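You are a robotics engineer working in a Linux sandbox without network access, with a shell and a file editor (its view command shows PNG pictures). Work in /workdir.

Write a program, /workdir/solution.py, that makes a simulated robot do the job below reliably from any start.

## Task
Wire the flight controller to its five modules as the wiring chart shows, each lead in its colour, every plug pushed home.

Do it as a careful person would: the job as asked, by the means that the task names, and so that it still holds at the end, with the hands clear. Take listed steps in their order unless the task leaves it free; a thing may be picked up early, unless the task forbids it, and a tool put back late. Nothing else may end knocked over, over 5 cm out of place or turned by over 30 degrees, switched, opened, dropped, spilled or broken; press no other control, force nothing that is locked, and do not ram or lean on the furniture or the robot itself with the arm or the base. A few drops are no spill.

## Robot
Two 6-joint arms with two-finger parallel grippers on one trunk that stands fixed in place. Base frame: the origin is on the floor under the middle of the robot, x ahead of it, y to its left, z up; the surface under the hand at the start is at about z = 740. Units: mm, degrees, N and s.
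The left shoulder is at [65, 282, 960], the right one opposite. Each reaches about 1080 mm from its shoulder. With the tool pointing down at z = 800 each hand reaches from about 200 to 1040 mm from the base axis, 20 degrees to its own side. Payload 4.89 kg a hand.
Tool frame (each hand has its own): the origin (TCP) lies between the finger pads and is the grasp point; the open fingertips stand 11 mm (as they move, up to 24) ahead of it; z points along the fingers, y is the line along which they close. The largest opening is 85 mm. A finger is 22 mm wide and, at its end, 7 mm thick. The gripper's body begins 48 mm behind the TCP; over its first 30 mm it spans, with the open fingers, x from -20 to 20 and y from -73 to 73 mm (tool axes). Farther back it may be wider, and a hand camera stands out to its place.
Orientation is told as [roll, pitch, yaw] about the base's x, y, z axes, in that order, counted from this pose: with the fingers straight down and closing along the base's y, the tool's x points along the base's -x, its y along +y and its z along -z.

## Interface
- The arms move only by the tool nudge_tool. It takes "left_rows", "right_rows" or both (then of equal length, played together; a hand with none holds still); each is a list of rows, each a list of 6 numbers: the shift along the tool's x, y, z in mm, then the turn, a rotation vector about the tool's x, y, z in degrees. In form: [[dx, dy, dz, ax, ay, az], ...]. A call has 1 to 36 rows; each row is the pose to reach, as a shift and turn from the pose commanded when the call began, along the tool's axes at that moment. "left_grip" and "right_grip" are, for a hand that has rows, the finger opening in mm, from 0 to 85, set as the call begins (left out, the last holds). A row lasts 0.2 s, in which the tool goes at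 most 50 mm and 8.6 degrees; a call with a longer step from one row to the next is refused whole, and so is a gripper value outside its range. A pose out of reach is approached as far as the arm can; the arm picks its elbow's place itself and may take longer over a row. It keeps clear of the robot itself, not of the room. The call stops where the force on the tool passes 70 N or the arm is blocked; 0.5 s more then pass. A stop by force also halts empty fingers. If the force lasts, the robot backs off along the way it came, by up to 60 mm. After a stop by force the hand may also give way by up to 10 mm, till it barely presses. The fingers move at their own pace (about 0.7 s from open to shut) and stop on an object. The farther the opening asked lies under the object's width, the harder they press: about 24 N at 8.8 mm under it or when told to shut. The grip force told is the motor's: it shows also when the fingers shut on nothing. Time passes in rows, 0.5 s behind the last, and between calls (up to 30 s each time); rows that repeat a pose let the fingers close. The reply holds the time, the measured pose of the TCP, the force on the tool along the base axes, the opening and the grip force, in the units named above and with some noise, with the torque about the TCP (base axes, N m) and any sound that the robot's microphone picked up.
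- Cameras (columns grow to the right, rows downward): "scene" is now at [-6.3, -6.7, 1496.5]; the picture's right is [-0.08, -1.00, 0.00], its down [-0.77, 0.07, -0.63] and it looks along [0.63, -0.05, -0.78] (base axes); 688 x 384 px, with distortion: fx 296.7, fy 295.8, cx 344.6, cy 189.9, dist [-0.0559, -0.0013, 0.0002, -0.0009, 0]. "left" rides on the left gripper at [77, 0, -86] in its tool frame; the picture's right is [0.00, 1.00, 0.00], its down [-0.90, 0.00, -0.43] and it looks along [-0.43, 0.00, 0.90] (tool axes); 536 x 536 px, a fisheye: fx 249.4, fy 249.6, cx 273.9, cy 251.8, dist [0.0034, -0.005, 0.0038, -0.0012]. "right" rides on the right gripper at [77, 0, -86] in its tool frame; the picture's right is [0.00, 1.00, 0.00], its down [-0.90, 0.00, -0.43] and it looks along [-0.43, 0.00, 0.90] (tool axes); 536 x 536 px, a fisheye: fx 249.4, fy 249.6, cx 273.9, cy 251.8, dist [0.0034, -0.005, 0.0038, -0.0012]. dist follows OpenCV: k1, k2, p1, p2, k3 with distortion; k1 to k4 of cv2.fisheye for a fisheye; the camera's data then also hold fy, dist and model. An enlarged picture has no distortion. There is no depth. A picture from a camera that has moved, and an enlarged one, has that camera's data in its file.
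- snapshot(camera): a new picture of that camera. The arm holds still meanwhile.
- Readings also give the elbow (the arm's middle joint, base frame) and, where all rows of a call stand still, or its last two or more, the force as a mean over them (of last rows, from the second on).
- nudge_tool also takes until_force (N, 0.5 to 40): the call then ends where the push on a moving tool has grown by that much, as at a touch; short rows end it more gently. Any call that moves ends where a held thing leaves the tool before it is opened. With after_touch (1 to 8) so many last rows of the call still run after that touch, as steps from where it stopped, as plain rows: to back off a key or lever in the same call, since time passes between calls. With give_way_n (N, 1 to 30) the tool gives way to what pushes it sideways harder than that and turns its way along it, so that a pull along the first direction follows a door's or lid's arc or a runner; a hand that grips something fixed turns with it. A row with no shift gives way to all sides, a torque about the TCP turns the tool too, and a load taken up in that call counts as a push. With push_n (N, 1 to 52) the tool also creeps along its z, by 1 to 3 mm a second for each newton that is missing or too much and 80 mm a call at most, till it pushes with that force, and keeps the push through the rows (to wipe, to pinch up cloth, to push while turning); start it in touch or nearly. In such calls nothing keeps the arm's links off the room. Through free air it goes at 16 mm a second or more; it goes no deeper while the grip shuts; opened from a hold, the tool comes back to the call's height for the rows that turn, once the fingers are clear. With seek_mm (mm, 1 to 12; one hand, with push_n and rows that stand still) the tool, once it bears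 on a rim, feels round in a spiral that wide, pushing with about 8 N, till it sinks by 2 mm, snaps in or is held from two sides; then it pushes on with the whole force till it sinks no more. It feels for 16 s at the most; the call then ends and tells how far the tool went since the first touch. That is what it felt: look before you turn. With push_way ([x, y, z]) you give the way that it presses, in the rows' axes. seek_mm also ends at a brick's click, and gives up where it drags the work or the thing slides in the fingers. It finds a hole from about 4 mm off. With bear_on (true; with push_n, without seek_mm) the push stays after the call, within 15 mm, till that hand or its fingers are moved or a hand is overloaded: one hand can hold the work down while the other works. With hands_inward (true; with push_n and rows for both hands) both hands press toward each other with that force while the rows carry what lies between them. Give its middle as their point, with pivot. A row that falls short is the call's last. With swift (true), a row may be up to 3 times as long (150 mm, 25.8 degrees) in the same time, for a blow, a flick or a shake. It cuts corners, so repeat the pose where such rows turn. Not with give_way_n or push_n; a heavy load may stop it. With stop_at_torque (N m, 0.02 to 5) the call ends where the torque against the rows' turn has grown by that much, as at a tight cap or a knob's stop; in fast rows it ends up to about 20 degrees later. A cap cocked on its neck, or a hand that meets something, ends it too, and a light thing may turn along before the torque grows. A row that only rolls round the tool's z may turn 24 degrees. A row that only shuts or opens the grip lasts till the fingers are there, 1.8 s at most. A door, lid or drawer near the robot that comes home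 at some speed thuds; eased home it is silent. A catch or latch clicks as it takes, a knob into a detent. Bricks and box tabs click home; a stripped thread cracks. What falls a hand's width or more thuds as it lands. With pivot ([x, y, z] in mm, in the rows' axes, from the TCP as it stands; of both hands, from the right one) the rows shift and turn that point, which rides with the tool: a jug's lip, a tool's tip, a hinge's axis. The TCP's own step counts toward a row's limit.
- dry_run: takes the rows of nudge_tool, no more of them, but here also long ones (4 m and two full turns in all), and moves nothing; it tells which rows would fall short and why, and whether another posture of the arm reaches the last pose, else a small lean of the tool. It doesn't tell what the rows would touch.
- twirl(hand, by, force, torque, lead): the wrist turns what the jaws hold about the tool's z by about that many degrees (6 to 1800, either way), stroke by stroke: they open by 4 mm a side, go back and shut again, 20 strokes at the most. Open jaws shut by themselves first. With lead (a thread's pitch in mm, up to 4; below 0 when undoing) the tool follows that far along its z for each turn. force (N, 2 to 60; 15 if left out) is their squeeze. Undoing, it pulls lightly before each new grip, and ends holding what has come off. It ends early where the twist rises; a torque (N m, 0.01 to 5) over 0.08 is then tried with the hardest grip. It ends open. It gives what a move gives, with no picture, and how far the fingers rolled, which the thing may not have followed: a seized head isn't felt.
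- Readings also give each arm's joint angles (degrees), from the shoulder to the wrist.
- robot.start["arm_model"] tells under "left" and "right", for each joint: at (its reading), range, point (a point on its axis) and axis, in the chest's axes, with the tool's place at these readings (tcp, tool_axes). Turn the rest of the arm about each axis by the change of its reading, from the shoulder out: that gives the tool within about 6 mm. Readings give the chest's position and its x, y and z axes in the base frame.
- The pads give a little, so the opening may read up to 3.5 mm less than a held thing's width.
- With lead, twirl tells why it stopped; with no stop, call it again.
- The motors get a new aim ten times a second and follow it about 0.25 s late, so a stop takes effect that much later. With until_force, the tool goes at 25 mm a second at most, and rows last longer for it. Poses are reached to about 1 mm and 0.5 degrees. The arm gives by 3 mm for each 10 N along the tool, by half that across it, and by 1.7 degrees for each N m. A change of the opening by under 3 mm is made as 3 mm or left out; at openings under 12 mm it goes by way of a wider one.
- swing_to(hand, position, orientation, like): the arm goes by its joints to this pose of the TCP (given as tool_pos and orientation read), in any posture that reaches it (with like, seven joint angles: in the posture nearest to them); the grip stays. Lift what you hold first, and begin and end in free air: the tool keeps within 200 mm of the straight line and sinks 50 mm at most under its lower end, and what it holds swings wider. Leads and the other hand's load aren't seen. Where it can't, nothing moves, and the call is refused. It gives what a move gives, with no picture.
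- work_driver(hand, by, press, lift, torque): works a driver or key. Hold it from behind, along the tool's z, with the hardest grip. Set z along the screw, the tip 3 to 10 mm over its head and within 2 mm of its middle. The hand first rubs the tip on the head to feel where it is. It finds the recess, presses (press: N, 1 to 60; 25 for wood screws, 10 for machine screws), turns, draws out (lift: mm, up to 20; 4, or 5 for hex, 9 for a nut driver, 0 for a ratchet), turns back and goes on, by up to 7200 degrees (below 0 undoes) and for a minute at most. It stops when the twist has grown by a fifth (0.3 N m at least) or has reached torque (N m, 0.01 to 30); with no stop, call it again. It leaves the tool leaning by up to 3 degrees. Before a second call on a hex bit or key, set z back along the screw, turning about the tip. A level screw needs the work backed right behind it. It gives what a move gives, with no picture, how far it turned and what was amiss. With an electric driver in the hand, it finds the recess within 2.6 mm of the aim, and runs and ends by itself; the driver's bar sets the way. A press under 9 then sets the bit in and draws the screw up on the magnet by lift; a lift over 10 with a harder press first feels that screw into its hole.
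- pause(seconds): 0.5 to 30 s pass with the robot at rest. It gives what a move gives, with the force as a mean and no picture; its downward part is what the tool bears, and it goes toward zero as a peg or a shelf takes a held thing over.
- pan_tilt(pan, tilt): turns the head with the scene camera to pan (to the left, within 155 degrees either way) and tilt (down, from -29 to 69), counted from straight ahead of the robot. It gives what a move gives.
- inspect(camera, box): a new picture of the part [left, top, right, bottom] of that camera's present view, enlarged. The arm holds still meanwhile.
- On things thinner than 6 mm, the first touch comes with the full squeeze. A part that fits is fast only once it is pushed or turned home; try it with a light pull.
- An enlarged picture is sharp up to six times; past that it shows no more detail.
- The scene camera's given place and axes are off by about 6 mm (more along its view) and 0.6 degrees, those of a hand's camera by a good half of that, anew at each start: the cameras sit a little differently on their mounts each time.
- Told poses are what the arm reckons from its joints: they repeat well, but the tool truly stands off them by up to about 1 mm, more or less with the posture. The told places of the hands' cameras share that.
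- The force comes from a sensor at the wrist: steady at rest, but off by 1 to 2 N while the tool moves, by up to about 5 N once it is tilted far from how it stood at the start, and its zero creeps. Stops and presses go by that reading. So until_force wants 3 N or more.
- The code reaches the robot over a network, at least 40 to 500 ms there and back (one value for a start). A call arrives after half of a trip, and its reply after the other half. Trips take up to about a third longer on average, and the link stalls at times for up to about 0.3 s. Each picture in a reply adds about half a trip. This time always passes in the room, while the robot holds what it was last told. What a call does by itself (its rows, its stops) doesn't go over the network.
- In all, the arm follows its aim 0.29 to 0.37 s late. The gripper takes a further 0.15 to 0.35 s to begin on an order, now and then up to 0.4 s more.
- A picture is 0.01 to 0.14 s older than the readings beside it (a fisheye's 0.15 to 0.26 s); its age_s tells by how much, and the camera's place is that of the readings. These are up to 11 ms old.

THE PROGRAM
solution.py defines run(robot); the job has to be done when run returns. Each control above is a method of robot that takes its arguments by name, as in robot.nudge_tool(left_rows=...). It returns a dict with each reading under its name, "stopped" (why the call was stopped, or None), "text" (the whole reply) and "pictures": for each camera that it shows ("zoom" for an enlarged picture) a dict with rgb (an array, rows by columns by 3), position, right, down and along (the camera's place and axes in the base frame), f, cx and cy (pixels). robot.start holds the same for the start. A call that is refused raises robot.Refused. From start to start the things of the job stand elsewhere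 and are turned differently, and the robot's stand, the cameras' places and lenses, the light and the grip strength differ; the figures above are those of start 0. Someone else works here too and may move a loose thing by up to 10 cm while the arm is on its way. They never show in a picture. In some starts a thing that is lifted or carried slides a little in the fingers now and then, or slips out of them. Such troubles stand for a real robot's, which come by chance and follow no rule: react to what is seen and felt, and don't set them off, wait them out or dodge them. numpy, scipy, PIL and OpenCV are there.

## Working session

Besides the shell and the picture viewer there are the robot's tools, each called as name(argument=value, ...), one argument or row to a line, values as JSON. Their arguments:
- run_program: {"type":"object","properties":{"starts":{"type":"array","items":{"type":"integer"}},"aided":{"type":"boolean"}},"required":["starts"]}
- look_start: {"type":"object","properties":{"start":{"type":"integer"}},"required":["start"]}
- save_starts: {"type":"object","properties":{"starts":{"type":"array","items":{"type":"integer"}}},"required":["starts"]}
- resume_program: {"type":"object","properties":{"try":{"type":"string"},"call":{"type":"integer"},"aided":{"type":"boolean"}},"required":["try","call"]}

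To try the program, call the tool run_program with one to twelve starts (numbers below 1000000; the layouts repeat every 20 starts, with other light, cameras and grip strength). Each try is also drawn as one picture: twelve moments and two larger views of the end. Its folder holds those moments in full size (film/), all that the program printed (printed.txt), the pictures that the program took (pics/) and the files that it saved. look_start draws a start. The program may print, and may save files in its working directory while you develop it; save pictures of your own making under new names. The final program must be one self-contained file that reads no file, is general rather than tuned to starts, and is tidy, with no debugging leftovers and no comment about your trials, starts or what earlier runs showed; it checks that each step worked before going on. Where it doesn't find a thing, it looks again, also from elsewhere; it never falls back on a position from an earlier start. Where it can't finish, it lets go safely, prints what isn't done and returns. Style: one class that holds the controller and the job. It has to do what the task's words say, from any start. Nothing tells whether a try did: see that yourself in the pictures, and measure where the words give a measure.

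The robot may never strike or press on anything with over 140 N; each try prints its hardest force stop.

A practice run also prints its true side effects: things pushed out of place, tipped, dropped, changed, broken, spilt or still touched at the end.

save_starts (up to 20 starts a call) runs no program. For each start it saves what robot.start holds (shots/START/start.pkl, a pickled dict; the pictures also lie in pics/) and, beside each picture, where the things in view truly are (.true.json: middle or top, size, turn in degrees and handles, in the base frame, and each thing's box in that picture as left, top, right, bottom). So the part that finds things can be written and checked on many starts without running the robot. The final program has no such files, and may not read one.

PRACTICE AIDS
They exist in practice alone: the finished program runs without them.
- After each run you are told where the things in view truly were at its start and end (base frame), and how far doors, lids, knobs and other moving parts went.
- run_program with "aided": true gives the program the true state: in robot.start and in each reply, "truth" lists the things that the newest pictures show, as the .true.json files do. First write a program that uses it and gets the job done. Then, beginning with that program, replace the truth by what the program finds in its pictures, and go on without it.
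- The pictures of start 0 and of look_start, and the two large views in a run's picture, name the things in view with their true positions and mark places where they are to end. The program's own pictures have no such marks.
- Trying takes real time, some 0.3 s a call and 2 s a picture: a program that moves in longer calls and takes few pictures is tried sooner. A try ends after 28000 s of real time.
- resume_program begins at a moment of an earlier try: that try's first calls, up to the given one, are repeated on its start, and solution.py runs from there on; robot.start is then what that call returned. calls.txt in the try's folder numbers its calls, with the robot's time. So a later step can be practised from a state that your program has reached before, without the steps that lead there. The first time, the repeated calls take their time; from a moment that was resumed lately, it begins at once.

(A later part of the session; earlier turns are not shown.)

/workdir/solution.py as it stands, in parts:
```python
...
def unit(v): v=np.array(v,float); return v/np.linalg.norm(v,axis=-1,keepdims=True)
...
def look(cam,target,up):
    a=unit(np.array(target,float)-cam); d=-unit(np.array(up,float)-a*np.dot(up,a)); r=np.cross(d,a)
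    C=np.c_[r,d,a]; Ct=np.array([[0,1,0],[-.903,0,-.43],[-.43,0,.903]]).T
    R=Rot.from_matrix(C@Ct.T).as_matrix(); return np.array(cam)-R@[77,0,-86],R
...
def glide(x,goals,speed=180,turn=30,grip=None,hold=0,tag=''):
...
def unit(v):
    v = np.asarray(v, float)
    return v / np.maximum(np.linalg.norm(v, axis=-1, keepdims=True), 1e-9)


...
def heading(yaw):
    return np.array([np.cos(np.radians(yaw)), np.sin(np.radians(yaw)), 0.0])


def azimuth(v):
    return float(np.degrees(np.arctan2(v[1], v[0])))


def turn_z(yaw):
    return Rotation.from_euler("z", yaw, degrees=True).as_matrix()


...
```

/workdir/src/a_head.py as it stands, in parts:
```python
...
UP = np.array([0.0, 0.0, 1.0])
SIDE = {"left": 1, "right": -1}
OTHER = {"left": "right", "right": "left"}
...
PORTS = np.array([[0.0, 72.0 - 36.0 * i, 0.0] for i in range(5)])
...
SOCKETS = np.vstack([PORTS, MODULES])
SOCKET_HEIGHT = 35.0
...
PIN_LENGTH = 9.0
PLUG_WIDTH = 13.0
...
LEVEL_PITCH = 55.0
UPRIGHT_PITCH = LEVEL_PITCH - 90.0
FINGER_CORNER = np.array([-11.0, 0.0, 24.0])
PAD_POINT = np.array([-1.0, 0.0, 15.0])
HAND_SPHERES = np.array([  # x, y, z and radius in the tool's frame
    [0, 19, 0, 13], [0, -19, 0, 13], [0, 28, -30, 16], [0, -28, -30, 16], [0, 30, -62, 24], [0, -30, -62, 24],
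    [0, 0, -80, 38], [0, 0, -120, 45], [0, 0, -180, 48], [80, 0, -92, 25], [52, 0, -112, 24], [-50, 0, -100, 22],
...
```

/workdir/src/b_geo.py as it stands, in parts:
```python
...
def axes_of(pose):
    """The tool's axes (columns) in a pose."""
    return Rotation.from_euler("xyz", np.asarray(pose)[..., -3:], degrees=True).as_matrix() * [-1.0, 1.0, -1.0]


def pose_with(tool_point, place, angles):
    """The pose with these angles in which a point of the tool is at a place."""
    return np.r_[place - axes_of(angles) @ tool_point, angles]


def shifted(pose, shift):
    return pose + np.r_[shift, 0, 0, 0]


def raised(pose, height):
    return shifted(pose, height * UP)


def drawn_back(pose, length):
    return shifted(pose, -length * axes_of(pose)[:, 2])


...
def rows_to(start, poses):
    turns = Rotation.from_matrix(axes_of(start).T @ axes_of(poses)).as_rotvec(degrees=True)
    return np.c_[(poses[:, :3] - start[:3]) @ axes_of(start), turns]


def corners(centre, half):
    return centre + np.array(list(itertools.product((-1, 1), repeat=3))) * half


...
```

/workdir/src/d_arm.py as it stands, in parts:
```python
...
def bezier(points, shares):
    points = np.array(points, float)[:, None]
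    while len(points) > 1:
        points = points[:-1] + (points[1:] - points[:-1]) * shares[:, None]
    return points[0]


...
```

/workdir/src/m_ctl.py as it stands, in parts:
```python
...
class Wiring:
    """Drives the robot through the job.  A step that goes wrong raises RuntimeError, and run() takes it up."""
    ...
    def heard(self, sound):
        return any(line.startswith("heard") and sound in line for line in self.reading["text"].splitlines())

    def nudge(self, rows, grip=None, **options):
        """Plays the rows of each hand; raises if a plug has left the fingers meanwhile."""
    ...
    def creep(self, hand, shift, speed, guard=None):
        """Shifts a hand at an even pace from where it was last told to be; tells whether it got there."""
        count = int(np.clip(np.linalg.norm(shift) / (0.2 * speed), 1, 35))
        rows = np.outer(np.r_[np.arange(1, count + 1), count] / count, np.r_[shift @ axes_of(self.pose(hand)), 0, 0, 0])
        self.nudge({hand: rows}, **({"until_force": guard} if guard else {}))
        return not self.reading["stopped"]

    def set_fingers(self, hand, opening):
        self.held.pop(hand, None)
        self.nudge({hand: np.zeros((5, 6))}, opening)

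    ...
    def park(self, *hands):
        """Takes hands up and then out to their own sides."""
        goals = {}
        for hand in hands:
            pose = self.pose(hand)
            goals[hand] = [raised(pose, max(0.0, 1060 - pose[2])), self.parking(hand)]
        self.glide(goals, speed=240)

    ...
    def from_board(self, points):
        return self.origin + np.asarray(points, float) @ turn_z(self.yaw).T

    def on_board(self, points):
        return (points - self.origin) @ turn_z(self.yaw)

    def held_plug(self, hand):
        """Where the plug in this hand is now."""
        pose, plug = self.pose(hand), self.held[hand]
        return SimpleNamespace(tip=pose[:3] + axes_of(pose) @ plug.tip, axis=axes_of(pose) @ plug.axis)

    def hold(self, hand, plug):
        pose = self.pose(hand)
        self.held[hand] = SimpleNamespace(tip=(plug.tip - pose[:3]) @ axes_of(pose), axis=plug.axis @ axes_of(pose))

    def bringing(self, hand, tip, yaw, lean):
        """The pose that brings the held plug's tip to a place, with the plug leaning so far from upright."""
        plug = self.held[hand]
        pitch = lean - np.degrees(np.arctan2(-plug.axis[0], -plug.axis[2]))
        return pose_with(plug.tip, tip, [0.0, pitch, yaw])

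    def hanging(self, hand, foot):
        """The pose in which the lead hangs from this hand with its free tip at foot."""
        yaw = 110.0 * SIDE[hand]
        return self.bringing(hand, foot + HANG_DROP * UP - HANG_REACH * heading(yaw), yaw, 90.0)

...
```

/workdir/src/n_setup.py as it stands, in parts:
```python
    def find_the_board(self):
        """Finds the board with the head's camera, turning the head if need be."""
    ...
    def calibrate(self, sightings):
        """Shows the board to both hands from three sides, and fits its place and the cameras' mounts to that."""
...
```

```bash
cd /workdir && df -h . | tail -1 && du -sh runs && python3 - <<'E'
s=open('/workdir/src/a_head.py').read()
s=s.replace("[0, 19, 0, 13], [0, -19, 0, 13], [0, 28, -30, 16], [0, -28, -30, 16],","[0, 13, 0, 12], [0, -13, 0, 12], [0, 24, -32, 16], [0, -24, -32, 16],")
open('/workdir/src/a_head.py','w').write(s)
E
cat > src/p_job.py <<'E'

    # ------------------------------------------------------------ taking a lead

    def lying_grasps(self, plug):
        """The hands that can take a plug off the table, each with its pose and what speaks for it."""
        corner = np.r_[(plug.tip + 28 * plug.axis)[:2], self.table + 1.0]
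        pose = pose_with(FINGER_CORNER, corner, [0.0, LEVEL_PITCH, azimuth(plug.axis)])
        for hand in SIDE:
            room = min(self.room(hand, pose), self.room(hand, raised(pose, 150)))
            if room > 0:
                yield SimpleNamespace(hand=hand, pose=pose, plug=plug,
                                      merit=-np.linalg.norm((pose[:3] - self.arms[hand].base)[:2]))

    def close_on(self, hand, plug):
        """Shuts the fingers and checks that they hold the plug."""
        self.set_fingers(hand, 0)
        if abs(self.gap(hand) - PLUG_WIDTH) > 1.8:
            self.set_fingers(hand, 30)
            raise RuntimeError("the fingers did not close on the plug")
        self.hold(hand, plug)

    def pick_up(self, grasp, far_end):
        """Takes a plug off the table and carries its lead, hanging, to the place in front of the board."""
        hand = grasp.hand
        self.glide({hand: [raised(grasp.pose, 220), raised(grasp.pose, 70)]}, speed=240, grip=26)
        plug = self.locate(hand, grasp.plug, "lying")
        grasp = next((g for g in self.lying_grasps(plug) if g.hand == hand), None)
        if grasp is None:
            raise RuntimeError("the plug is out of reach")
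        self.glide({hand: raised(grasp.pose, 18)}, speed=120)
        self.glide({hand: grasp.pose}, speed=25, guard=8)
        if self.pose(hand)[2] > grasp.pose[2] + 2.5:
            raise RuntimeError("the fingers came down on something")
        self.close_on(hand, plug)
        self.glide({hand: raised(grasp.pose, 60)}, speed=100)
        self.hold(hand, self.locate(hand, self.held_plug(hand), "held"))
        self.carry_to_front(hand, far_end)

    def front(self):
        """Where a lead changes hands: on the table before the board."""
        return self.from_board([-160.0, 0.0, -SOCKET_HEIGHT])

    def carry_to_front(self, hand, far_end):
        """Lifts a lead off the table right above its far end, so that it hardly swings, and goes round the board."""
        x, y, _ = self.on_board(far_end)
        bend = self.from_board([-160.0, np.sign(y) * max(abs(y), 270) if x > -90 else y, -SOCKET_HEIGHT])
        for share in np.linspace(0, 1, 21):
            foot = np.r_[(far_end + (bend - far_end) * share)[:2], self.table]
            if self.room(hand, self.hanging(hand, foot + 60 * UP)) > 0:
                break
        self.glide({hand: [raised(self.pose(hand), 100), self.hanging(hand, foot - 25 * UP)]}, speed=200)
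        self.glide({hand: self.hanging(hand, foot + 50 * UP)}, speed=50)
        beside = self.from_board([self.on_board(foot)[0], self.on_board(bend)[1], -SOCKET_HEIGHT])
        self.glide({hand: [self.hanging(hand, place + 50 * UP) for place in (beside, bend, self.front())]}, speed=150)

    def hanging_grasp(self, hand, plug):
        yaw = -80.0 * SIDE[hand]
        lean = np.clip(np.degrees(np.arctan2(plug.axis @ heading(yaw), plug.axis[2])), -10, 10)
        return pose_with(PAD_POINT, plug.tip + 30 * plug.axis, [0.0, UPRIGHT_PITCH + lean, yaw])

    def take_free_end(self, holder):
        """The other hand takes the hanging plug, once a touch on the table has stilled it."""
        hand = OTHER[holder]
        plug = SimpleNamespace(tip=self.front() + 40 * UP, axis=UP)
        self.glide({holder: self.hanging(holder, plug.tip),
                    hand: drawn_back(self.hanging_grasp(hand, plug), 140)}, speed=240, grip=None)
        self.set_fingers(hand, 70)
        plug = self.locate(hand, plug, "swinging")
        for _ in range(4):
            self.glide({holder: raised(self.pose(holder), self.table - 7 - plug.tip[2])}, speed=50)
            self.creep(holder, 14 * UP, 4)
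            self.glide({holder: raised(self.pose(holder), 25)}, speed=30)
            first = self.locate(hand, SimpleNamespace(tip=np.r_[plug.tip[:2], self.table + 32], axis=UP), "swinging")
            plug = self.locate(hand, first, "hanging")
            if np.linalg.norm(plug.tip - first.tip) < 3:
                break
        self.glide({hand: drawn_back(self.hanging_grasp(hand, plug), 45)}, speed=150, grip=50)
        plug = self.locate(hand, plug, "hanging")
        self.glide({hand: self.hanging_grasp(hand, plug)}, speed=80)
        self.close_on(hand, plug)
        self.hold(hand, self.locate(hand, self.held_plug(hand), "held"))

    # ------------------------------------------------------------ plugging in

    def way_in(self, hand, socket):
        """The best yaw for this hand at a socket, and its merit: ports from the front, modules from the side."""
        hole = self.from_board(SOCKETS[socket])
        best = 0.0 if socket < len(PORTS) else -70.0 * SIDE[hand]
        merits = {}
        for turn in np.arange(-60.0, 61.0, 10.0):
            poses = [self.bringing(hand, hole + height * UP, self.yaw + best + turn, 0.0)
                     for height in (-PIN_LENGTH, 180)]
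            merits[self.yaw + best + turn] = min(8.0, *(self.room(hand, pose) for pose in poses)) - abs(turn) / 10
        return max(merits.items(), key=lambda item: item[1])

    def bring(self, hand, tips, yaw, speed):
        """Takes the held plug, upright, along these places; the other hand keeps the cord slack above it."""
        goals = {hand: [self.bringing(hand, tip, yaw, 0.0) for tip in tips]}
        other = OTHER[hand]
        if other in self.held:
            above = [tip + [0, 30 * SIDE[other], np.interp(tip[2] - self.origin[2], [0, 150], [270, 200])]
                     for tip in tips]
            goals[other] = [self.bringing(other, tip, 110.0 * SIDE[other], 90.0) for tip in above]
        self.glide(goals, speed=speed)

    def plug_in(self, hand, socket):
        """Brings the held plug over a socket, aims it by the camera, pushes it home and lets go."""
        hole = self.from_board(SOCKETS[socket])
        yaw, merit = self.way_in(hand, socket)
        if merit < -8:
            raise RuntimeError("no way to the socket with this grip")
        entry = hole + 150 * UP - 40 * heading(yaw)
        if OTHER[hand] in self.held:
            self.bring(hand, [np.r_[self.held_plug(hand).tip[:2], entry[2] + 60], entry + 30 * UP, entry], yaw, 220)
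        else:
            self.bring(hand, [entry + 30 * UP, entry], yaw, 220)
        self.bring(hand, [hole + 14 * UP], yaw, 110)
        for along, across in ((0, 0), (0, 0), (3, 0), (-3, 0), (6, 0), (-6, 0), (0, 3), (0, -3)):
            self.hold(hand, self.locate(hand, self.held_plug(hand), "held"))
            aim = hole + along * heading(yaw) + across * heading(yaw + 90)
            self.glide({hand: self.bringing(hand, aim + 4 * UP, yaw, 0.0)}, speed=40)
            if self.push_home(hand, hole):
                self.seated[socket] = self.lead
                self.let_go(hand)
                return
            self.glide({hand: self.bringing(hand, hole + 14 * UP, yaw, 0.0)}, speed=40)
        raise RuntimeError("the plug does not go in")

    def push_home(self, hand, hole):
        """Feels whether the pin enters the hole, and then pushes till the plug snaps in."""
        def depth():
            return hole[2] - self.held_plug(hand).tip[2]

        self.creep(hand, -16 * UP, 6, guard=5)
        snapped = self.heard("snap")
        if depth() > 2.5:
            for force in (14, 10):
                self.creep(hand, -16 * UP, 5, guard=force)
                snapped |= self.heard("snap")
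                if snapped:
                    break
        self.creep(hand, 0.35 * max(self.force(hand)[2] - 2, 0) * UP, 10)
        return snapped

    def let_go(self, hand):
        """Opens the fingers a little and draws the hand out the way it came."""
        self.set_fingers(hand, 22)
        back = drawn_back(self.pose(hand), 50)
        self.glide({hand: back}, speed=25, guard=5)
        self.glide({hand: shifted(back, 120 * UP - 30 * heading(back[5]))}, speed=25, guard=5)
        self.park(hand)

    def socket_for(self, hand):
        """Of the open sockets of the lead in work, the one for this hand: a module goes to the hand on its side."""
        port, module = self.wanted[self.lead]
        if port in self.seated or module in self.seated:
            return module if port in self.seated else port
        return module if SOCKETS[module, 1] * SIDE[hand] > 0 else port
E
cat > src/x_dev.py <<'E'

import pickle, time
np.set_printoptions(precision=1, suppress=True, linewidth=200)
LOG = open('log.txt', 'w')
def log(*a): print(*a, file=LOG, flush=True)
class Spy:
    def __init__(s, robot): s.r = robot; s.start = robot.start; s.Refused = robot.Refused; s.truth = []; s.t = 0
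    def __getattr__(s, name):
        def call(**k):
            r = getattr(s.r, name)(**k)
            if r.get('truth') is not None and r.get('pictures'): s.truth = r['truth']
            if name == 'nudge_tool':
                import inspect as I
                who = '<'.join(f.function for f in I.stack()[3:5])
                s.t = r['t']
                extra = [l for l in r['text'].split('\n') if l and not l.startswith(('t:', 'left_', 'right_', 'chest', 'head pan', 'left joints', 'right joints'))]
                for h in SIDE:
                    if h + '_rows' in k:
                        log('%6.1f' % r['t'], who, h[0], len(k[h + '_rows']), np.array(r[h + '_tool_pos']), np.array(r[h + '_orientation']), 'F', np.array(r[h + '_wrist_force']), 'gap', r[h + '_finger_gap'], extra or '')
            return r
        return call
def record(view, **k):
    p = dict(view.picture); p['rgb'] = cv2.imencode('.png', p['rgb'])[1]
    with open('rec.pkl', 'ab') as f: pickle.dump(dict(picture=p, **k), f)
E
cat > src/y_truth.py <<'E'

class Aided(Wiring):
    def plugs(self, colour):
        self.robot.snapshot(camera='scene')
        return [t for t in self.robot.truth if t['name'] == colour + ' plug']
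    def lying(self, t):
        a = turn_z(t['yaw']) @ [0, -1 if self.lead in ('red', 'blue') else 1, 0]
        return SimpleNamespace(tip=np.array(t['centre']) - 23 * a, axis=a)
    def locate(self, hand, guess, kind):
        half = dict(lying=45, held=28, swinging=70, hanging=35)[kind]
        view = self.look(hand, corners(guess.tip + 23 * guess.axis, half * np.array([.7, .7, .7 if kind != 'lying' else .1])))
        T = [t for t in self.robot.truth if t['name'] == self.lead + ' plug']
        near = lambda t: np.linalg.norm(t['centre'] - guess.tip - 23 * guess.axis)
        if not T or min(map(near, T)) > 30: T = self.plugs(self.lead)
        t = min(T, key=near)
        record(view, camera=hand, error=self.error[hand], guess=guess, kind=kind, colour=self.lead, truth=t, pose=self.pose(hand), table=self.table, gap=self.gap(hand))
        log('   look', kind, t['centre'], t['yaw'], t['tilt'], 'guess off', t['centre'] - guess.tip - 23 * guess.axis)
        if kind == 'lying': return self.lying(t)
        a = guess.axis if kind == 'held' else UP
        plug = SimpleNamespace(tip=np.array(t['centre']) - 23 * a, axis=a)
        if kind == 'held':
            y = axes_of(self.pose(hand))[:, 1]; plug.tip = plug.tip - y * ((plug.tip - self.pose(hand)[:3]) @ y); plug.axis = unit(a - y * (a @ y))
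        return plug
    def run(self):
        self.park('left', 'right')
        s = self.find_the_board()
        chart = self.look('scene', self.from_board([[a, b, c] for a, c in ((200, -35), (450, 260)) for b in (-350, 350)]))
        self.calibrate([s]); log('board', self.origin, self.yaw)
        record(chart, kind='chart', camera='scene', error=self.error['scene'], origin=self.origin, yaw=self.yaw, truth=self.robot.truth)
        record(s.view, kind='board', camera='scene', error=self.error['scene'], origin=self.origin, yaw=self.yaw)
        self.wanted = dict(red=(0, 7), blue=(3, 6), white=(4, 8), yellow=(1, 5), green=(2, 9))
        for self.lead in self.wanted:
            for side in (1, -1):
                v = self.look('scene', self.from_board([[a, b * side, -35] for a in (-250, 380) for b in (-30, 520)]))
                record(v, kind='survey', camera='scene', error=self.error['scene'], origin=self.origin, yaw=self.yaw, truth=self.robot.truth)
            try:
                P = [self.lying(t) for t in self.plugs(self.lead)]
                g = max((g for p in P for g in self.lying_grasps(p)), key=lambda g: g.merit)
                self.pick_up(g, next(p.tip for p in P if p is not g.plug))
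                self.take_free_end(g.hand)
                for hand in (OTHER[g.hand], g.hand):
                    self.plug_in(hand, self.socket_for(hand))
            except (RuntimeError, ValueError, StopIteration) as e:
                print(self.lead, self.robot.t, repr(e)); log('!!!', repr(e))
                for hand in SIDE: self.set_fingers(hand, 30)
                self.park('left', 'right')
        v = self.look('scene', self.from_board(corners(np.array([30, 0, 50]), [120, 250, 90])))
        record(v, kind='final', camera='scene', error=self.error['scene'], origin=self.origin, yaw=self.yaw, truth=self.robot.truth)
        print('seated', len(self.seated), 'pop' * self.doubt, self.robot.t)
def run(robot):
    Aided(Spy(robot)).run()
E
cat > build.sh <<'E'
#!/bin/sh
# build.sh [extra parts...]
cd /workdir; cat src/[a-w]_*.py "$@" > solution.py; python3 -c "import solution"
E
chmod +x build.sh; ./build.sh src/x_dev.py src/y_truth.py
```

```text
/dev/vda        252G  1.7G   80G   3% /
263M	runs
```

run_program(
  starts=[0,2,17],
  aided=true,
)

```text
start 0: the program ran to its end; ended at 894 s after 418 calls; force stops 0; side effects: none; picture: runs/011_start0/film.png
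truly, at the start (base frame, mm): red lead middle [445.0, -399.0, 743.0]; red plug middle [475.0, -291.0, 746.0], turned -27.0 degrees; red plug middle [514.0, -311.0, 746.0], turned -27.0 degrees; yellow lead middle [700.0, 336.0, 743.0]; yellow plug middle [660.0, 231.0, 746.0], turned -10.0 degrees; yellow plug middle [704.0, 224.0, 746.0], turned -10.0 degrees; green lead middle [547.0, 286.0, 743.0]; green plug middle [523.0, 176.0, 746.0], turned -1.0 degrees; green plug middle [567.0, 176.0, 746.0], turned -1.0 degrees; blue lead middle [804.0, -372.0, 743.0]; blue plug middle [757.0, -270.0, 746.0], turned 14.0 degrees; blue plug middle [800.0, -260.0, 746.0], turned 14.0 degrees; white lead middle [778.0, 322.0, 743.0]; white plug middle [780.0, 210.0, 746.0], turned 12.0 degrees; white plug middle [823.0, 220.0, 746.0], turned 12.0 degrees
truly, at the end (base frame, mm): red lead middle [656.0, 12.0, 802.0]; red plug middle [673.0, -91.0, 780.0], turned 43.0 degrees; red plug middle [596.0, 22.0, 789.0], turned 175.0 degrees; yellow lead middle [640.0, 62.0, 817.0]; yellow plug middle [648.0, 160.0, 749.0], turned -140.0 degrees; yellow plug middle [596.0, -14.0, 789.0], turned 71.0 degrees; green lead middle [606.0, -149.0, 770.0]; green plug middle [722.0, -160.0, 761.0], turned -160.0 degrees; green plug middle [641.0, -270.0, 748.0], turned -179.0 degrees; blue lead middle [635.0, -108.0, 782.0]; blue plug middle [677.0, -28.0, 788.0], turned -169.0 degrees; blue plug middle [684.0, 2.0, 781.0], turned 157.0 degrees; white lead middle [675.0, -39.0, 802.0]; white plug middle [766.0, -99.0, 752.0], turned -148.0 degrees; white plug middle [665.0, -152.0, 780.0], turned 167.0 degrees
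red 247.4 RuntimeError('the plug does not go in')
blue 390.6 RuntimeError('the plug does not go in')
white 538.9 RuntimeError('the plug does not go in')
yellow 742.0 RuntimeError('the plug does not go in')
green 880.2 RuntimeError('the plug does not go in')
seated 2  892.9

start 2: the program ran to its end; ended at 850 s after 352 calls; force stops 0; side effects: none; picture: runs/011_start2/film.png
truly, at the start (base frame, mm): red lead middle [486.0, -284.0, 743.0]; red plug middle [404.0, -209.0, 746.0], turned 36.0 degrees; red plug middle [439.0, -183.0, 746.0], turned 36.0 degrees; yellow lead middle [601.0, 312.0, 743.0]; yellow plug middle [613.0, 201.0, 746.0], turned 18.0 degrees; yellow plug middle [655.0, 214.0, 746.0], turned 18.0 degrees; green lead middle [423.0, 278.0, 743.0]; green plug middle [419.0, 166.0, 746.0], turned 9.0 degrees; green plug middle [462.0, 173.0, 746.0], turned 9.0 degrees; blue lead middle [718.0, -385.0, 743.0]; blue plug middle [711.0, -273.0, 746.0], turned -8.0 degrees; blue plug middle [755.0, -279.0, 746.0], turned -8.0 degrees; white lead middle [757.0, 287.0, 743.0]; white plug middle [709.0, 186.0, 746.0], turned -14.0 degrees; white plug middle [752.0, 175.0, 746.0], turned -14.0 degrees; wiring chart middle [903.0, -41.0, 873.0], turned -96.0 degrees
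truly, at the end (base frame, mm): red lead middle [624.0, 12.0, 818.0]; red plug middle [624.0, -50.0, 789.0], turned 81.0 degrees; red plug middle [546.0, 22.0, 787.0], turned 178.0 degrees; yellow lead middle [516.0, 4.0, 775.0]; yellow plug middle [635.0, -13.0, 777.0], turned 85.0 degrees; yellow plug middle [523.0, -124.0, 780.0], turned 6.0 degrees; green lead middle [620.0, -99.0, 844.0]; green plug middle [546.0, -50.0, 788.0], turned -167.0 degrees; green plug middle [624.0, -194.0, 788.0], turned 101.0 degrees; blue lead middle [618.0, -66.0, 821.0]; blue plug middle [546.0, -86.0, 787.0], turned 22.0 degrees; blue plug middle [624.0, 22.0, 789.0], turned 126.0 degrees; white lead middle [664.0, -116.0, 836.0]; white plug middle [577.0, -167.0, 762.0], turned 148.0 degrees; white plug middle [624.0, -122.0, 787.0], turned 101.0 degrees
white 538.3 RuntimeError('the plug does not go in')
yellow 682.8 RuntimeError('the plug does not go in')
seated 7  849.1

start 17: the program ran to its end; ended at 762 s after 366 calls; force stops 0; side effects: none; picture: runs/011_start17/film.png
truly, at the start (base frame, mm): red lead middle [672.0, -305.0, 743.0]; red plug middle [673.0, -193.0, 746.0], turned -12.0 degrees; red plug middle [716.0, -202.0, 746.0], turned -12.0 degrees; yellow lead middle [952.0, 308.0, 743.0]; yellow plug middle [939.0, 197.0, 746.0], turned 4.0 degrees; yellow plug middle [982.0, 200.0, 746.0], turned 4.0 degrees; green lead middle [611.0, 344.0, 743.0]; green plug middle [626.0, 233.0, 746.0], turned 19.0 degrees; green plug middle [668.0, 247.0, 746.0], turned 19.0 degrees; blue lead middle [773.0, -341.0, 743.0]; blue plug middle [812.0, -236.0, 746.0], turned -32.0 degrees; blue plug middle [849.0, -259.0, 746.0], turned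 -32.0 degrees; white lead middle [917.0, 379.0, 744.0]; white plug middle [904.0, 268.0, 746.0], turned 4.0 degrees; white plug middle [948.0, 272.0, 746.0], turned 5.0 degrees
truly, at the end (base frame, mm): red lead middle [755.0, 15.0, 777.0]; red plug middle [834.0, 92.0, 780.0], turned 166.0 degrees; red plug middle [784.0, 121.0, 760.0], turned 138.0 degrees; yellow lead middle [695.0, 166.0, 750.0]; yellow plug middle [787.0, 112.0, 778.0], turned -37.0 degrees; yellow plug middle [685.0, 37.0, 746.0], turned 167.0 degrees; green lead middle [775.0, -22.0, 845.0]; green plug middle [712.0, 38.0, 780.0], turned 23.0 degrees; green plug middle [824.0, -94.0, 787.0], turned 101.0 degrees; blue lead middle [820.0, 37.0, 817.0]; blue plug middle [746.0, 14.0, 787.0], turned 23.0 degrees; blue plug middle [824.0, 122.0, 789.0], turned 124.0 degrees; white lead middle [795.0, 34.0, 846.0]; white plug middle [746.0, -22.0, 788.0], turned -147.0 degrees; white plug middle [824.0, -22.0, 787.0], turned 101.0 degrees
red 163.2 RuntimeError('the plug does not go in')
yellow 573.4 RuntimeError('the plug does not go in')
green 752.4 RuntimeError('the plug does not go in')
seated 5  761.9
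```

```bash
cd /workdir && sed -n '12,75p' runs/011_start0/log.txt | cut -c1-210
```

```text
  63.8 pick_up<run r 36 [ 466.9 -306.9  833.6] [  -0.3   55.1 -117.2] F [ 0.5 -1.4  0.1] gap 26.2 
   look lying [475.0, -291.0, 746.0] -27.0 90 guess off [ 0. -0.  0.]
  66.2 pick_up<run r 5 [ 466.8 -306.6  780.5] [   0.4   55.2 -116.5] F [ 0.7 -1.4  0.2] gap 26.2 
  68.5 pick_up<run r 7 [ 466.8 -307.7  763.9] [  -0.4   55.  -117.6] F [ 0.3 -1.7 -0.2] gap 26.2 
  71.1 close_on<pick_up r 5 [ 466.7 -307.7  764. ] [  -0.4   55.  -117.6] F [ 0.3 -1.4  0.8] gap 12.8 
  73.3 pick_up<run r 6 [ 466.6 -307.4  822.3] [  -0.4   55.  -117.2] F [ 0.4 -1.7 -1. ] gap 12.8 
   look held [475.0, -291.0, 805.0] -27.0 90 guess off [ 0.2 -0.4  0.7]
  77.6 carry_to_front<pick_up r 14 [ 540.5 -240.4 1108.9] [   0.4   54.9 -109.6] F [ 1.3 -1.4 -1. ] gap 12.8 
  81.1 carry_to_front<pick_up r 13 [ 541.8 -242.  1183.8] [   0.5   54.9 -109.6] F [ 0.8 -1.1 -1. ] gap 12.8 
  86.8 carry_to_front<pick_up r 24 [ 454.2   -2.9 1184.4] [  -0.4   54.8 -110.3] F [ 1.4 -1.8 -0.8] gap 12.8 
  91.5 take_free_end<run l 19 [421.4  37.3 935.1] [ -0.1 -34.9 -79.9] F [-0.5 -1.3  2.3] gap 60.5 
  91.5 take_free_end<run r 19 [ 453.5   -2.6 1173.7] [   0.2   55.4 -109.8] F [ 0.6 -1.6  0.1] gap 12.8 
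  93.9 take_free_end<run l 5 [421.5  37.4 936.1] [ -0.1 -34.9 -79.9] F [-0.3 -1.5  1.9] gap 70.4 
   look swinging [440.0, -53.0, 802.0] 96.0 2 guess off [ 4.  -1.9 -0.3]
  97.2 take_free_end<run r 9 [ 453.6   -2.7 1126.5] [   0.2   55.4 -109.8] F [ 1.  -0.6  0. ] gap 12.8 
 101.7 take_free_end<run r 18 [ 453.9   -2.5 1140.6] [   0.2   55.4 -109.8] F [ 1.1 -1.2 -0.9] gap 12.8 
 104.2 take_free_end<run r 8 [ 453.5   -2.5 1165.7] [   0.2   55.4 -109.9] F [ 0.4 -1.1 -1. ] gap 12.8 
   look swinging [440.0, -52.0, 794.0] 96.0 2 guess off [ 0.   1.  -0.3]
   look hanging [440.0, -52.0, 794.0] 96.0 2 guess off [0. 0. 0.]
 107.5 take_free_end<run l 7 [434.  -17.5 849.2] [ -0.1 -34.9 -79.9] F [-0.3 -1.2  2.1] gap 50.6 
   look hanging [440.0, -52.0, 794.0] 96.0 2 guess off [0. 0. 0.]
 110.2 take_free_end<run l 6 [438.5 -42.3 812.4] [ -0.1 -34.9 -79.9] F [-0.3 -1.2  1.9] gap 50.6 
 112.7 close_on<take_free_end l 5 [438.6 -42.2 812.4] [  0.1 -35.  -80. ] F [-0.8 -1.2  1.8] gap 14.1 
   look held [440.0, -52.0, 794.0] 96.0 2 guess off [-0. -0.  0.]
 119.8 bring<plug_in l 28 [545.5  20.7 965.9] [ -0.3 -35.2   0. ] F [-1.1 -2.3  0.5] gap 14.1 
 119.8 bring<plug_in r 28 [ 541.2  -48.4 1141.1] [   0.3   55.  -109.8] F [ 0.7 -1.4  0.2] gap 12.8 
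 122.9 bring<plug_in l 11 [586.4  21.2 829.5] [ -0.2 -35.1   0.4] F [-1.5 -2.1  0.7] gap 14.1 
 122.9 bring<plug_in r 11 [ 582.3  -48.2 1068.8] [  -0.5   54.8 -110.4] F [ 0.6 -1.2  0. ] gap 12.8 
   look held [596.0, 22.0, 810.0] 175.0 2 guess off [-0.3  0.8 -1.1]
 125.1 plug_in<run l 4 [586.4  21.1 820.8] [  0.5 -34.6  -0.4] F [-1.3 -2.1  0.7] gap 14.1 
 127.8 push_home<plug_in l 14 [587.   21.2 814.3] [  0.4 -35.   -0.4] F [-0.4 -2.3  1.3] gap 14.1 ["stopped in row 9 (left hand): the force on the tool changed by as much as was asked; the commanded pose now li
 129.1 push_home<plug_in l 2 [586.9  21.3 814.7] [  0.3 -35.1  -0.3] F [ 1.7 -2.6  3. ] gap 14.1 
 131.1 plug_in<run l 5 [585.7  20.3 830.3] [  0.4 -34.7  -0.4] F [-1.2 -1.9 -0.3] gap 14.1 
   look held [595.0, 21.0, 811.0] 175.0 1 guess off [-0.2  0.6  0.3]
 133.4 plug_in<run l 4 [586.6  20.9 820.5] [ -0.2 -34.7   0. ] F [-1.3 -2.2  0.7] gap 14.1 
 136.2 push_home<plug_in l 14 [586.8  21.4 813.8] [ -0.1 -34.9  -0.1] F [-0.5 -2.3  1.7] gap 14.1 ["stopped in row 9 (left hand): the force on the tool changed by as much as was asked; the commanded pose now li
 139.4 push_home<plug_in l 17 [586.8  21.7 806.6] [ -0.1 -35.1   0. ] F [-1.3 -2.5 -7.4] gap 14.1 ['heard: snap', "stopped in row 12 (left hand): the force on the tool changed by as much as was asked; the comma
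 140.7 push_home<plug_in l 2 [586.9  21.6 808.4] [ -0.1 -34.8   0. ] F [-3.4 -2.3 -6.4] gap 14.1 
 144.3 let_go<plug_in l 5 [586.9  21.6 808.4] [ -0.1 -34.8   0. ] F [-1.1 -2.4  0.6] gap 22.7 
 148.7 let_go<plug_in l 17 [558.5  21.1 851.1] [ -0.1 -34.8   0. ] F [-0.9 -2.1  0.2] gap 22.7 
 153.6 let_go<plug_in l 20 [542.3  22.1 914.3] [ -0.1 -34.7   0. ] F [-0.8 -2.2  0.5] gap 22.7 
 158.4 let_go<plug_in l 19 [528.   21.7 970.2] [ -0.1 -34.8   0. ] F [-1.  -2.1  0. ] gap 22.7 
 163.4 park<let_go l 20 [ 447.7  449.6 1057.6] [-0.3 -0.3  0.2] F [-0.3 -0.6  0.2] gap 22.7 
 169.7 bring<plug_in r 27 [ 631.7  -89.6 1003.7] [  0.  -15.   22.2] F [-0.4 -0.6  0.1] gap 12.8 
 175.9 bring<plug_in r 26 [ 644.4 -100.2  965.3] [ -0.4 -34.8  59.9] F [ 0.4 -1.7  0. ] gap 13.1 
 179.1 bring<plug_in r 11 [665.5 -65.5 830.4] [ -0.2 -35.2  60.2] F [ 0.  -1.3 -0.6] gap 12.8 
   look held [675.0, -50.0, 813.0] 82.0 1 guess off [0.8 0.5 1. ]
 181.3 plug_in<run r 4 [664.6 -66.6 818.7] [  0.4 -35.   59.9] F [ 0.2 -1.7  0. ] gap 12.8 
 183.8 push_home<plug_in r 14 [665.  -66.8 812. ] [  0.4 -35.4  59.9] F [ 0.6 -0.8  1.1] gap 12.8 ["stopped in row 9 (right hand): the force on the tool changed by as much as was asked; the commanded pose now l
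 187.1 push_home<plug_in r 17 [665.  -66.6 808.6] [  0.3 -35.3  60.1] F [-0.6 -0.7  1.3] gap 12.8 ["stopped in row 12 (right hand): the force on the tool changed by as much as was asked; the commanded pose now 
 189.2 push_home<plug_in r 17 [664.9 -66.5 808.7] [  0.1 -35.2  60.2] F [ 0.2 -0.7  0.7] gap 12.8 ["stopped in row 7 (right hand): the force on the tool changed by as much as was asked; the commanded pose now l
 190.6 push_home<plug_in r 2 [665.2 -66.7 808.8] [  0.7 -35.3  59.8] F [ 1.   1.  -0.2] gap 12.8 
 192.6 plug_in<run r 5 [665.3 -67.8 828.2] [ -0.1 -34.9  60.2] F [ 0.5 -0.9 -0.5] gap 12.8 
   look held [674.0, -52.0, 811.0] 82.0 1 guess off [-0.3  0.1  0.3]
 194.8 plug_in<run r 4 [664.3 -66.5 818.2] [ -0.1 -34.9  59.7] F [ 0.1 -1.4 -0.1] gap 12.8 
 197.3 push_home<plug_in r 14 [664.9 -66.3 812. ] [ -0.1 -35.   59.7] F [ 0.3 -0.9  1. ] gap 12.8 ["stopped in row 8 (right hand): the force on the tool changed by as much as was asked; the commanded pose now l
 198.7 push_home<plug_in r 2 [664.9 -66.3 812.2] [ -0.1 -35.   59.7] F [-0.1 -1.   1.3] gap 12.8 
 200.6 plug_in<run r 5 [665.1 -66.4 827.9] [ -0.1 -34.9  60.2] F [ 0.3 -1.  -0.5] gap 12.8 
   look held [674.0, -50.0, 811.0] 82.0 1 guess off [-0.1  0.8  0.3]
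 202.8 plug_in<run r 4 [666.3 -65.2 819.1] [ -0.1 -35.   60.3] F [ 0.1 -1.3 -0.5] gap 12.8 
 204.8 push_home<plug_in r 14 [665.4 -64.5 814.3] [ -0.2 -34.9  60.3] F [ 0.9 -2.2 -0.3] gap 12.8 ["stopped in row 6 (right hand): the force on the tool changed by as much as was asked; the commanded pose now l
 206.1 push_home<plug_in r 2 [665.4 -64.7 814.2] [ -0.1 -34.9  60.3] F [ 0.2 -1.7 -0.2] gap 12.8 
 207.8 plug_in<run r 4 [664.8 -67.8 828.4] [ -0.1 -34.9  59.7] F [ 0.2 -1.2 -1.1] gap 12.8 
   look held [674.0, -52.0, 811.0] 82.0 2 guess off [-0.2 -0.3 -0.5]
```

```bash
cd /workdir && grep -m3 "stopped in row" runs/011_start0/log.txt | cut -c100-500; sed -n '60,66p' runs/011_start0/calls.txt | cut -c1-250; grep -h "stopped in row" runs/011_start*/log.txt | grep -v push_home | cut -c1-260 | head; grep -n "" runs/009_start0/printed.txt | sed -n '30,75p' | cut -c1-150
```

```text
"stopped in row 9 (left hand): the force on the tool changed by as much as was asked; the commanded pose now lies on the row's line, as far along as the tool got"]
"stopped in row 9 (left hand): the force on the tool changed by as much as was asked; the commanded pose now lies on the row's line, as far along as the tool got"]
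'heard: snap', "stopped in row 12 (left hand): the force on the tool changed by as much as was asked; the commanded pose now lies on the row's line, as far along as the tool got"]
60 158.4 s nudge_tool
61 163.4 s nudge_tool
62 169.7 s nudge_tool
63 175.9 s nudge_tool
64 179.1 s nudge_tool
65 179.4 s inspect
66 181.3 s nudge_tool
30: t 68.4 right [674.2, -129.1, 817.8] [0.3, -35.1, 90.0] F [0.9, -0.1, -1.1] T [0.07, 0.11, 0.09] gap 13.1 23.8 q [1.6, 36.5, 0.0, 100.7, 138.0, 54.
31: t 69.9 right [674.1, -129.2, 816.9] [-0.3, -35.1, 90.3] F [1.5, -0.4, -0.9] T [0.1, 0.17, 0.14] gap 13.1 23.6 q [1.7, 36.5, 0.0, 101.0, 138.8, 55.
32:== trial (0, 0) 0 0
33:  > -6 [-0.   0.7 -1. ] [-2.5  1.8  3.8] [-0.2, -35.3, 90.3] []
34:  > -4 [-0.1  0.8 -3.4] [-1.8  3.2  8.2] [-0.4, -35.5, 90.4] []
35:  > -4 [-0.2  0.7 -5.4] [-3.1  2.5 12.7] [-0.4, -35.6, 90.4] []
36:  > -4 [ 0.2  0.7 -9.9] [-3.3  3.4 13.4] [-0.4, -35.7, 90.4] ['heard: snap']
37:  > -4 [ 0.2  0.8 -9.9] [-5.9  3.2 21.9] [-0.4, -36.0, 90.5] []
38:  > -4 [  0.3   0.5 -10.3] [-7.4  3.  30.4] [-0.5, -36.1, 90.6] []
39:  > 4 [  0.3   0.4 -10.4] [-5.2  1.  19.8] [-0.4, -35.8, 90.5] []
40:  > 4 [  0.3   0.5 -10.4] [-3.9  1.  12.8] [-0.4, -35.6, 90.4] []
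41:  > 4 [  0.1   0.4 -10.3] [-1.1  1.1  3.7] [-0.3, -35.3, 90.3] []
42:  > 2.5 [  0.2   0.4 -10.3] [ 0.   0.  -5.4] [-0.3, -35.0, 90.3] []
43:  > 2.5 [-0.1  0.3 -8.6] [ 0.1  2.  -8.3] [-0.3, -35.1, 90.3] []
44:  > 2.5 [-0.   0.1 -1.8] [-3.2  1.8  0.7] [-0.4, -35.3, 90.4] ['heard: pop']
45:  > 2.5 [-0.2  0.4 -0.8] [-0.2  0.9  0.6] [-0.3, -35.1, 90.3] []
46:  > 2.5 [-0.2 -0.8  1.4] [-0.4  0.2 -0.3] [-0.3, -35.1, 90.3] []
47:  > 2.5 [-0.1 -0.8  3.9] [-0.2  0.3  0. ] [-0.3, -35.1, 90.3] []
48:  > 6 [-0.1 -0.8 10. ] [-0.6  0.4 -0.5] [-0.3, -35.1, 90.3] []
49: t 96.7 right [673.9, -126.7, 817.5] [0.3, -34.6, 89.9] F [0.4, -0.4, -0.6] T [0.07, 0.05, 0.04] gap 13.1 24.4 q [2.0, 36.5, 0.0, 100.5, 138.0, 55.
50: t 98.3 right [673.9, -127.8, 816.7] [-0.3, -35.1, 89.8] F [1.1, -0.6, 0.3] T [0.0, 0.14, 0.09] gap 13.1 23.9 q [1.8, 36.5, 0.0, 101.2, 139.5, 55.0
51:== trial (0, 2) 0 0
52:  > -6 [-0.2  0.7 -1.4] [-1.3 -2.1  1.9] [-0.3, -35.0, 89.8] []
53:  > -4 [ 0.1  0.6 -3.8] [-2.7 -2.9  6.5] [-0.2, -35.0, 89.7] []
54:  > -4 [-0.1  0.6 -5.8] [-3.2 -2.7 10.9] [-0.3, -35.1, 89.8] []
55:  > -4 [  0.    0.6 -10.5] [-3.  -2.3  9.5] [-0.3, -35.2, 89.8] ['heard: snap']
56:  > -4 [  0.    0.6 -10.4] [-5.8 -2.2 19.2] [-0.3, -35.4, 89.8] []
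57:  > -4 [  0.1   0.7 -10.5] [-8.6 -4.4 28.5] [-0.3, -35.6, 89.9] []
58:  > 4 [  0.1   0.6 -10.5] [-6.3 -4.2 19.1] [-0.3, -35.4, 89.8] []
59:  > 4 [  0.1   0.6 -10.5] [-3.8 -4.4 10.1] [-0.2, -35.1, 89.7] []
60:  > 4 [  0.    0.6 -10.5] [-0.8 -2.4  0.5] [-0.3, -35.0, 89.7] []
61:  > 2.5 [ -0.    0.5 -10.4] [-2.  -2.2 -3.5] [0.0, -34.8, 89.6] []
62:  > 2.5 [-0.   0.7 -9.4] [-0.9 -2.7 -9. ] [0.0, -34.7, 89.6] []
63:  > 2.5 [ 0.1  0.7 -6.6] [ 1.4 -2.9 -9.2] [-0.2, -34.7, 89.7] []
64:  > 2.5 [ 0.   2.1 -0.9] [-0.1  0.1 -1.6] [-0.3, -35.1, 89.8] ['heard: pop']
65:  > 2.5 [0.1 1.8 1.5] [ 0.2  0.6 -1.3] [-0.3, -35.1, 89.8] []
66:  > 2.5 [0.1 2.  4.2] [-0.5  0.4 -1.3] [-0.3, -35.1, 89.8] []
67:  > 6 [ 0.2  2.  10.2] [ 0.5  0.9 -1.5] [-0.3, -35.1, 89.8] []
68: t 124.7 right [674.5, -132.6, 818.1] [0.3, -35.1, 90.0] F [1.3, -0.3, -1.2] T [0.1, 0.16, 0.11] gap 13.1 24.2 q [1.3, 36.4, 0.0, 100.7, 137.7, 54.
69: t 126.2 right [673.5, -132.3, 816.1] [-0.3, -35.0, 90.3] F [1.2, -0.3, -0.7] T [0.06, 0.14, 0.11] gap 13.1 24.0 q [1.4, 36.4, 0.0, 101.2, 138.8, 5
70:== trial (0, -3) 0 0
71:  > -6 [-0.  -3.3 -1.1] [-1.5  0.5  4.3] [-0.4, -35.1, 90.4] []
72:  > -4 [-0.  -3.2 -1.1] [-4.   0.5 14. ] [-0.4, -35.4, 90.4] []
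73:  > -4 [ 0.1 -3.2 -1.1] [-6.2  0.7 23.4] [-0.4, -35.6, 90.4] []
74:  > -4 [ 0.3 -3.1 -1.4] [-8.1  0.8 31.8] [-0.4, -35.8, 90.5] []
75:  > -4 [ 0.9 -3.8 -8. ] [-4.3 -0.7 25.5] [-0.6, -35.5, 90.6] []
```

```bash
cd /workdir && cat > e1.py <<'E'

def run(robot):
    np.set_printoptions(precision=2, suppress=True, linewidth=200)
    w = Wiring(robot); h = 'left'
    cmd = w.pose(h)
    def go(goal, n, hold=1):
        nonlocal cmd
        s = np.r_[np.arange(1, n + 1) / n, [1] * hold]; s = s * s * (3 - 2 * s)
        w.nudge({h: rows_to(cmd, bezier([cmd, goal], s))}); cmd = np.array(goal, float)
        print(n, cmd, 'err', w.pose(h) - cmd)
    G = np.array([560, 100, 900, 0, -35, -60.])
    go(G, 25)
    for d in ([0,0,0],[0,0,-30],[0,0,-3],[2,0,0],[-2,0,0],[0,2,0],[0,-2,0],[0,0,-3],[0,0,3],[1,0,0],[1,0,0],[0,0,-10],[0,0,0]):
        go(shifted(cmd, d), 4)
    go(np.array([450, 300, 1000, 0, 55, 110.]), 34); go(G, 34); go(G, 2); go(shifted(G,[0,0,-60]), 6); go(shifted(G,[0,0,-70]), 3); go(shifted(G,[0,0,-50]), 3); go(shifted(G,[0,0,-70]), 3)
E
./build.sh e1.py
```

```text
(no output)
```

run_program(
  starts=[0],
  aided=true,
)

```text
start 0: the program ran to its end; ended at 57 s after 21 calls; force stops 0; side effects: none; picture: runs/012_start0/film.png
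truly, at the start (base frame, mm): red lead middle [445.0, -399.0, 743.0]; red plug middle [475.0, -291.0, 746.0], turned -27.0 degrees; red plug middle [514.0, -311.0, 746.0], turned -27.0 degrees; yellow lead middle [700.0, 336.0, 743.0]; yellow plug middle [660.0, 231.0, 746.0], turned -10.0 degrees; yellow plug middle [704.0, 224.0, 746.0], turned -10.0 degrees; green lead middle [547.0, 286.0, 743.0]; green plug middle [523.0, 176.0, 746.0], turned -1.0 degrees; green plug middle [567.0, 176.0, 746.0], turned -1.0 degrees; blue lead middle [804.0, -372.0, 743.0]; blue plug middle [757.0, -270.0, 746.0], turned 14.0 degrees; blue plug middle [800.0, -260.0, 746.0], turned 14.0 degrees; white lead middle [778.0, 322.0, 743.0]; white plug middle [780.0, 210.0, 746.0], turned 12.0 degrees; white plug middle [823.0, 220.0, 746.0], turned 12.0 degrees
truly, at the end (base frame, mm): red lead middle [445.0, -399.0, 743.0]; red plug middle [475.0, -291.0, 746.0], turned -27.0 degrees; red plug middle [514.0, -311.0, 746.0], turned -27.0 degrees; yellow lead middle [700.0, 336.0, 743.0]; yellow plug middle [660.0, 231.0, 746.0], turned -10.0 degrees; yellow plug middle [704.0, 224.0, 746.0], turned -10.0 degrees; green lead middle [547.0, 286.0, 743.0]; green plug middle [523.0, 176.0, 746.0], turned -1.0 degrees; green plug middle [567.0, 176.0, 746.0], turned -1.0 degrees; blue lead middle [804.0, -372.0, 743.0]; blue plug middle [757.0, -270.0, 746.0], turned 14.0 degrees; blue plug middle [800.0, -260.0, 746.0], turned 14.0 degrees; white lead middle [778.0, 322.0, 743.0]; white plug middle [780.0, 210.0, 746.0], turned 12.0 degrees; white plug middle [823.0, 220.0, 746.0], turned 12.0 degrees; wiring chart middle [978.0, -46.0, 873.0], turned -95.0 degrees
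25 [560. 100. 900.   0. -35. -60.] err [ 0.   0.   0.3  0.  -0.2 -0.1]
4 [560. 100. 900.   0. -35. -60.] err [ 0.   0.   0.3  0.  -0.2 -0.1]
4 [560. 100. 870.   0. -35. -60.] err [-0.2 -0.1 -0.1  0.  -0.2 -0.1]
4 [560. 100. 867.   0. -35. -60.] err [-0.2  0.   0.1  0.  -0.2 -0.1]
4 [562. 100. 867.   0. -35. -60.] err [-0.2 -0.1 -0.2  0.  -0.2 -0.1]
4 [560. 100. 867.   0. -35. -60.] err [-0.1  0.1 -0.3  0.  -0.2 -0.1]
4 [560. 102. 867.   0. -35. -60.] err [-0.8  0.   0.   0.  -0.2 -0.1]
4 [560. 100. 867.   0. -35. -60.] err [ 0.1  0.2  0.1  0.  -0.2 -0.1]
4 [560. 100. 864.   0. -35. -60.] err [-0.1  0.1  0.   0.  -0.2 -0.1]
4 [560. 100. 867.   0. -35. -60.] err [ 0.1  0.1  0.2  0.1 -0.2 -0.1]
4 [561. 100. 867.   0. -35. -60.] err [ 0.1  0.4  0.3  0.  -0.2 -0.1]
4 [562. 100. 867.   0. -35. -60.] err [ 0.1 -0.1  0.1  0.  -0.2 -0.1]
4 [562. 100. 857.   0. -35. -60.] err [-0.5  0.2  0.1  0.  -0.2 -0.1]
4 [562. 100. 857.   0. -35. -60.] err [-0.5  0.2  0.1  0.  -0.2 -0.1]
34 [ 450.  300. 1000.    0.   55.  110.] err [ 0.3 -0.4  0.4 -0.1  0.   0. ]
34 [560. 100. 900.   0. -35. -60.] err [-0.3  0.4  0.  -0.3 -0.1  0. ]
2 [560. 100. 900.   0. -35. -60.] err [-0.3  0.4  0.  -0.2 -0.1  0. ]
6 [560. 100. 840.   0. -35. -60.] err [-0.2  0.   0.1 -0.2 -0.1  0. ]
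3 [560. 100. 830.   0. -35. -60.] err [-0.1  0.2 -0.1 -0.2 -0.1  0. ]
3 [560. 100. 850.   0. -35. -60.] err [-0.2  0.  -0.2 -0.2 -0.1  0. ]
3 [560. 100. 830.   0. -35. -60.] err [-0.4  0.  -0.1 -0.2 -0.1  0. ]
```

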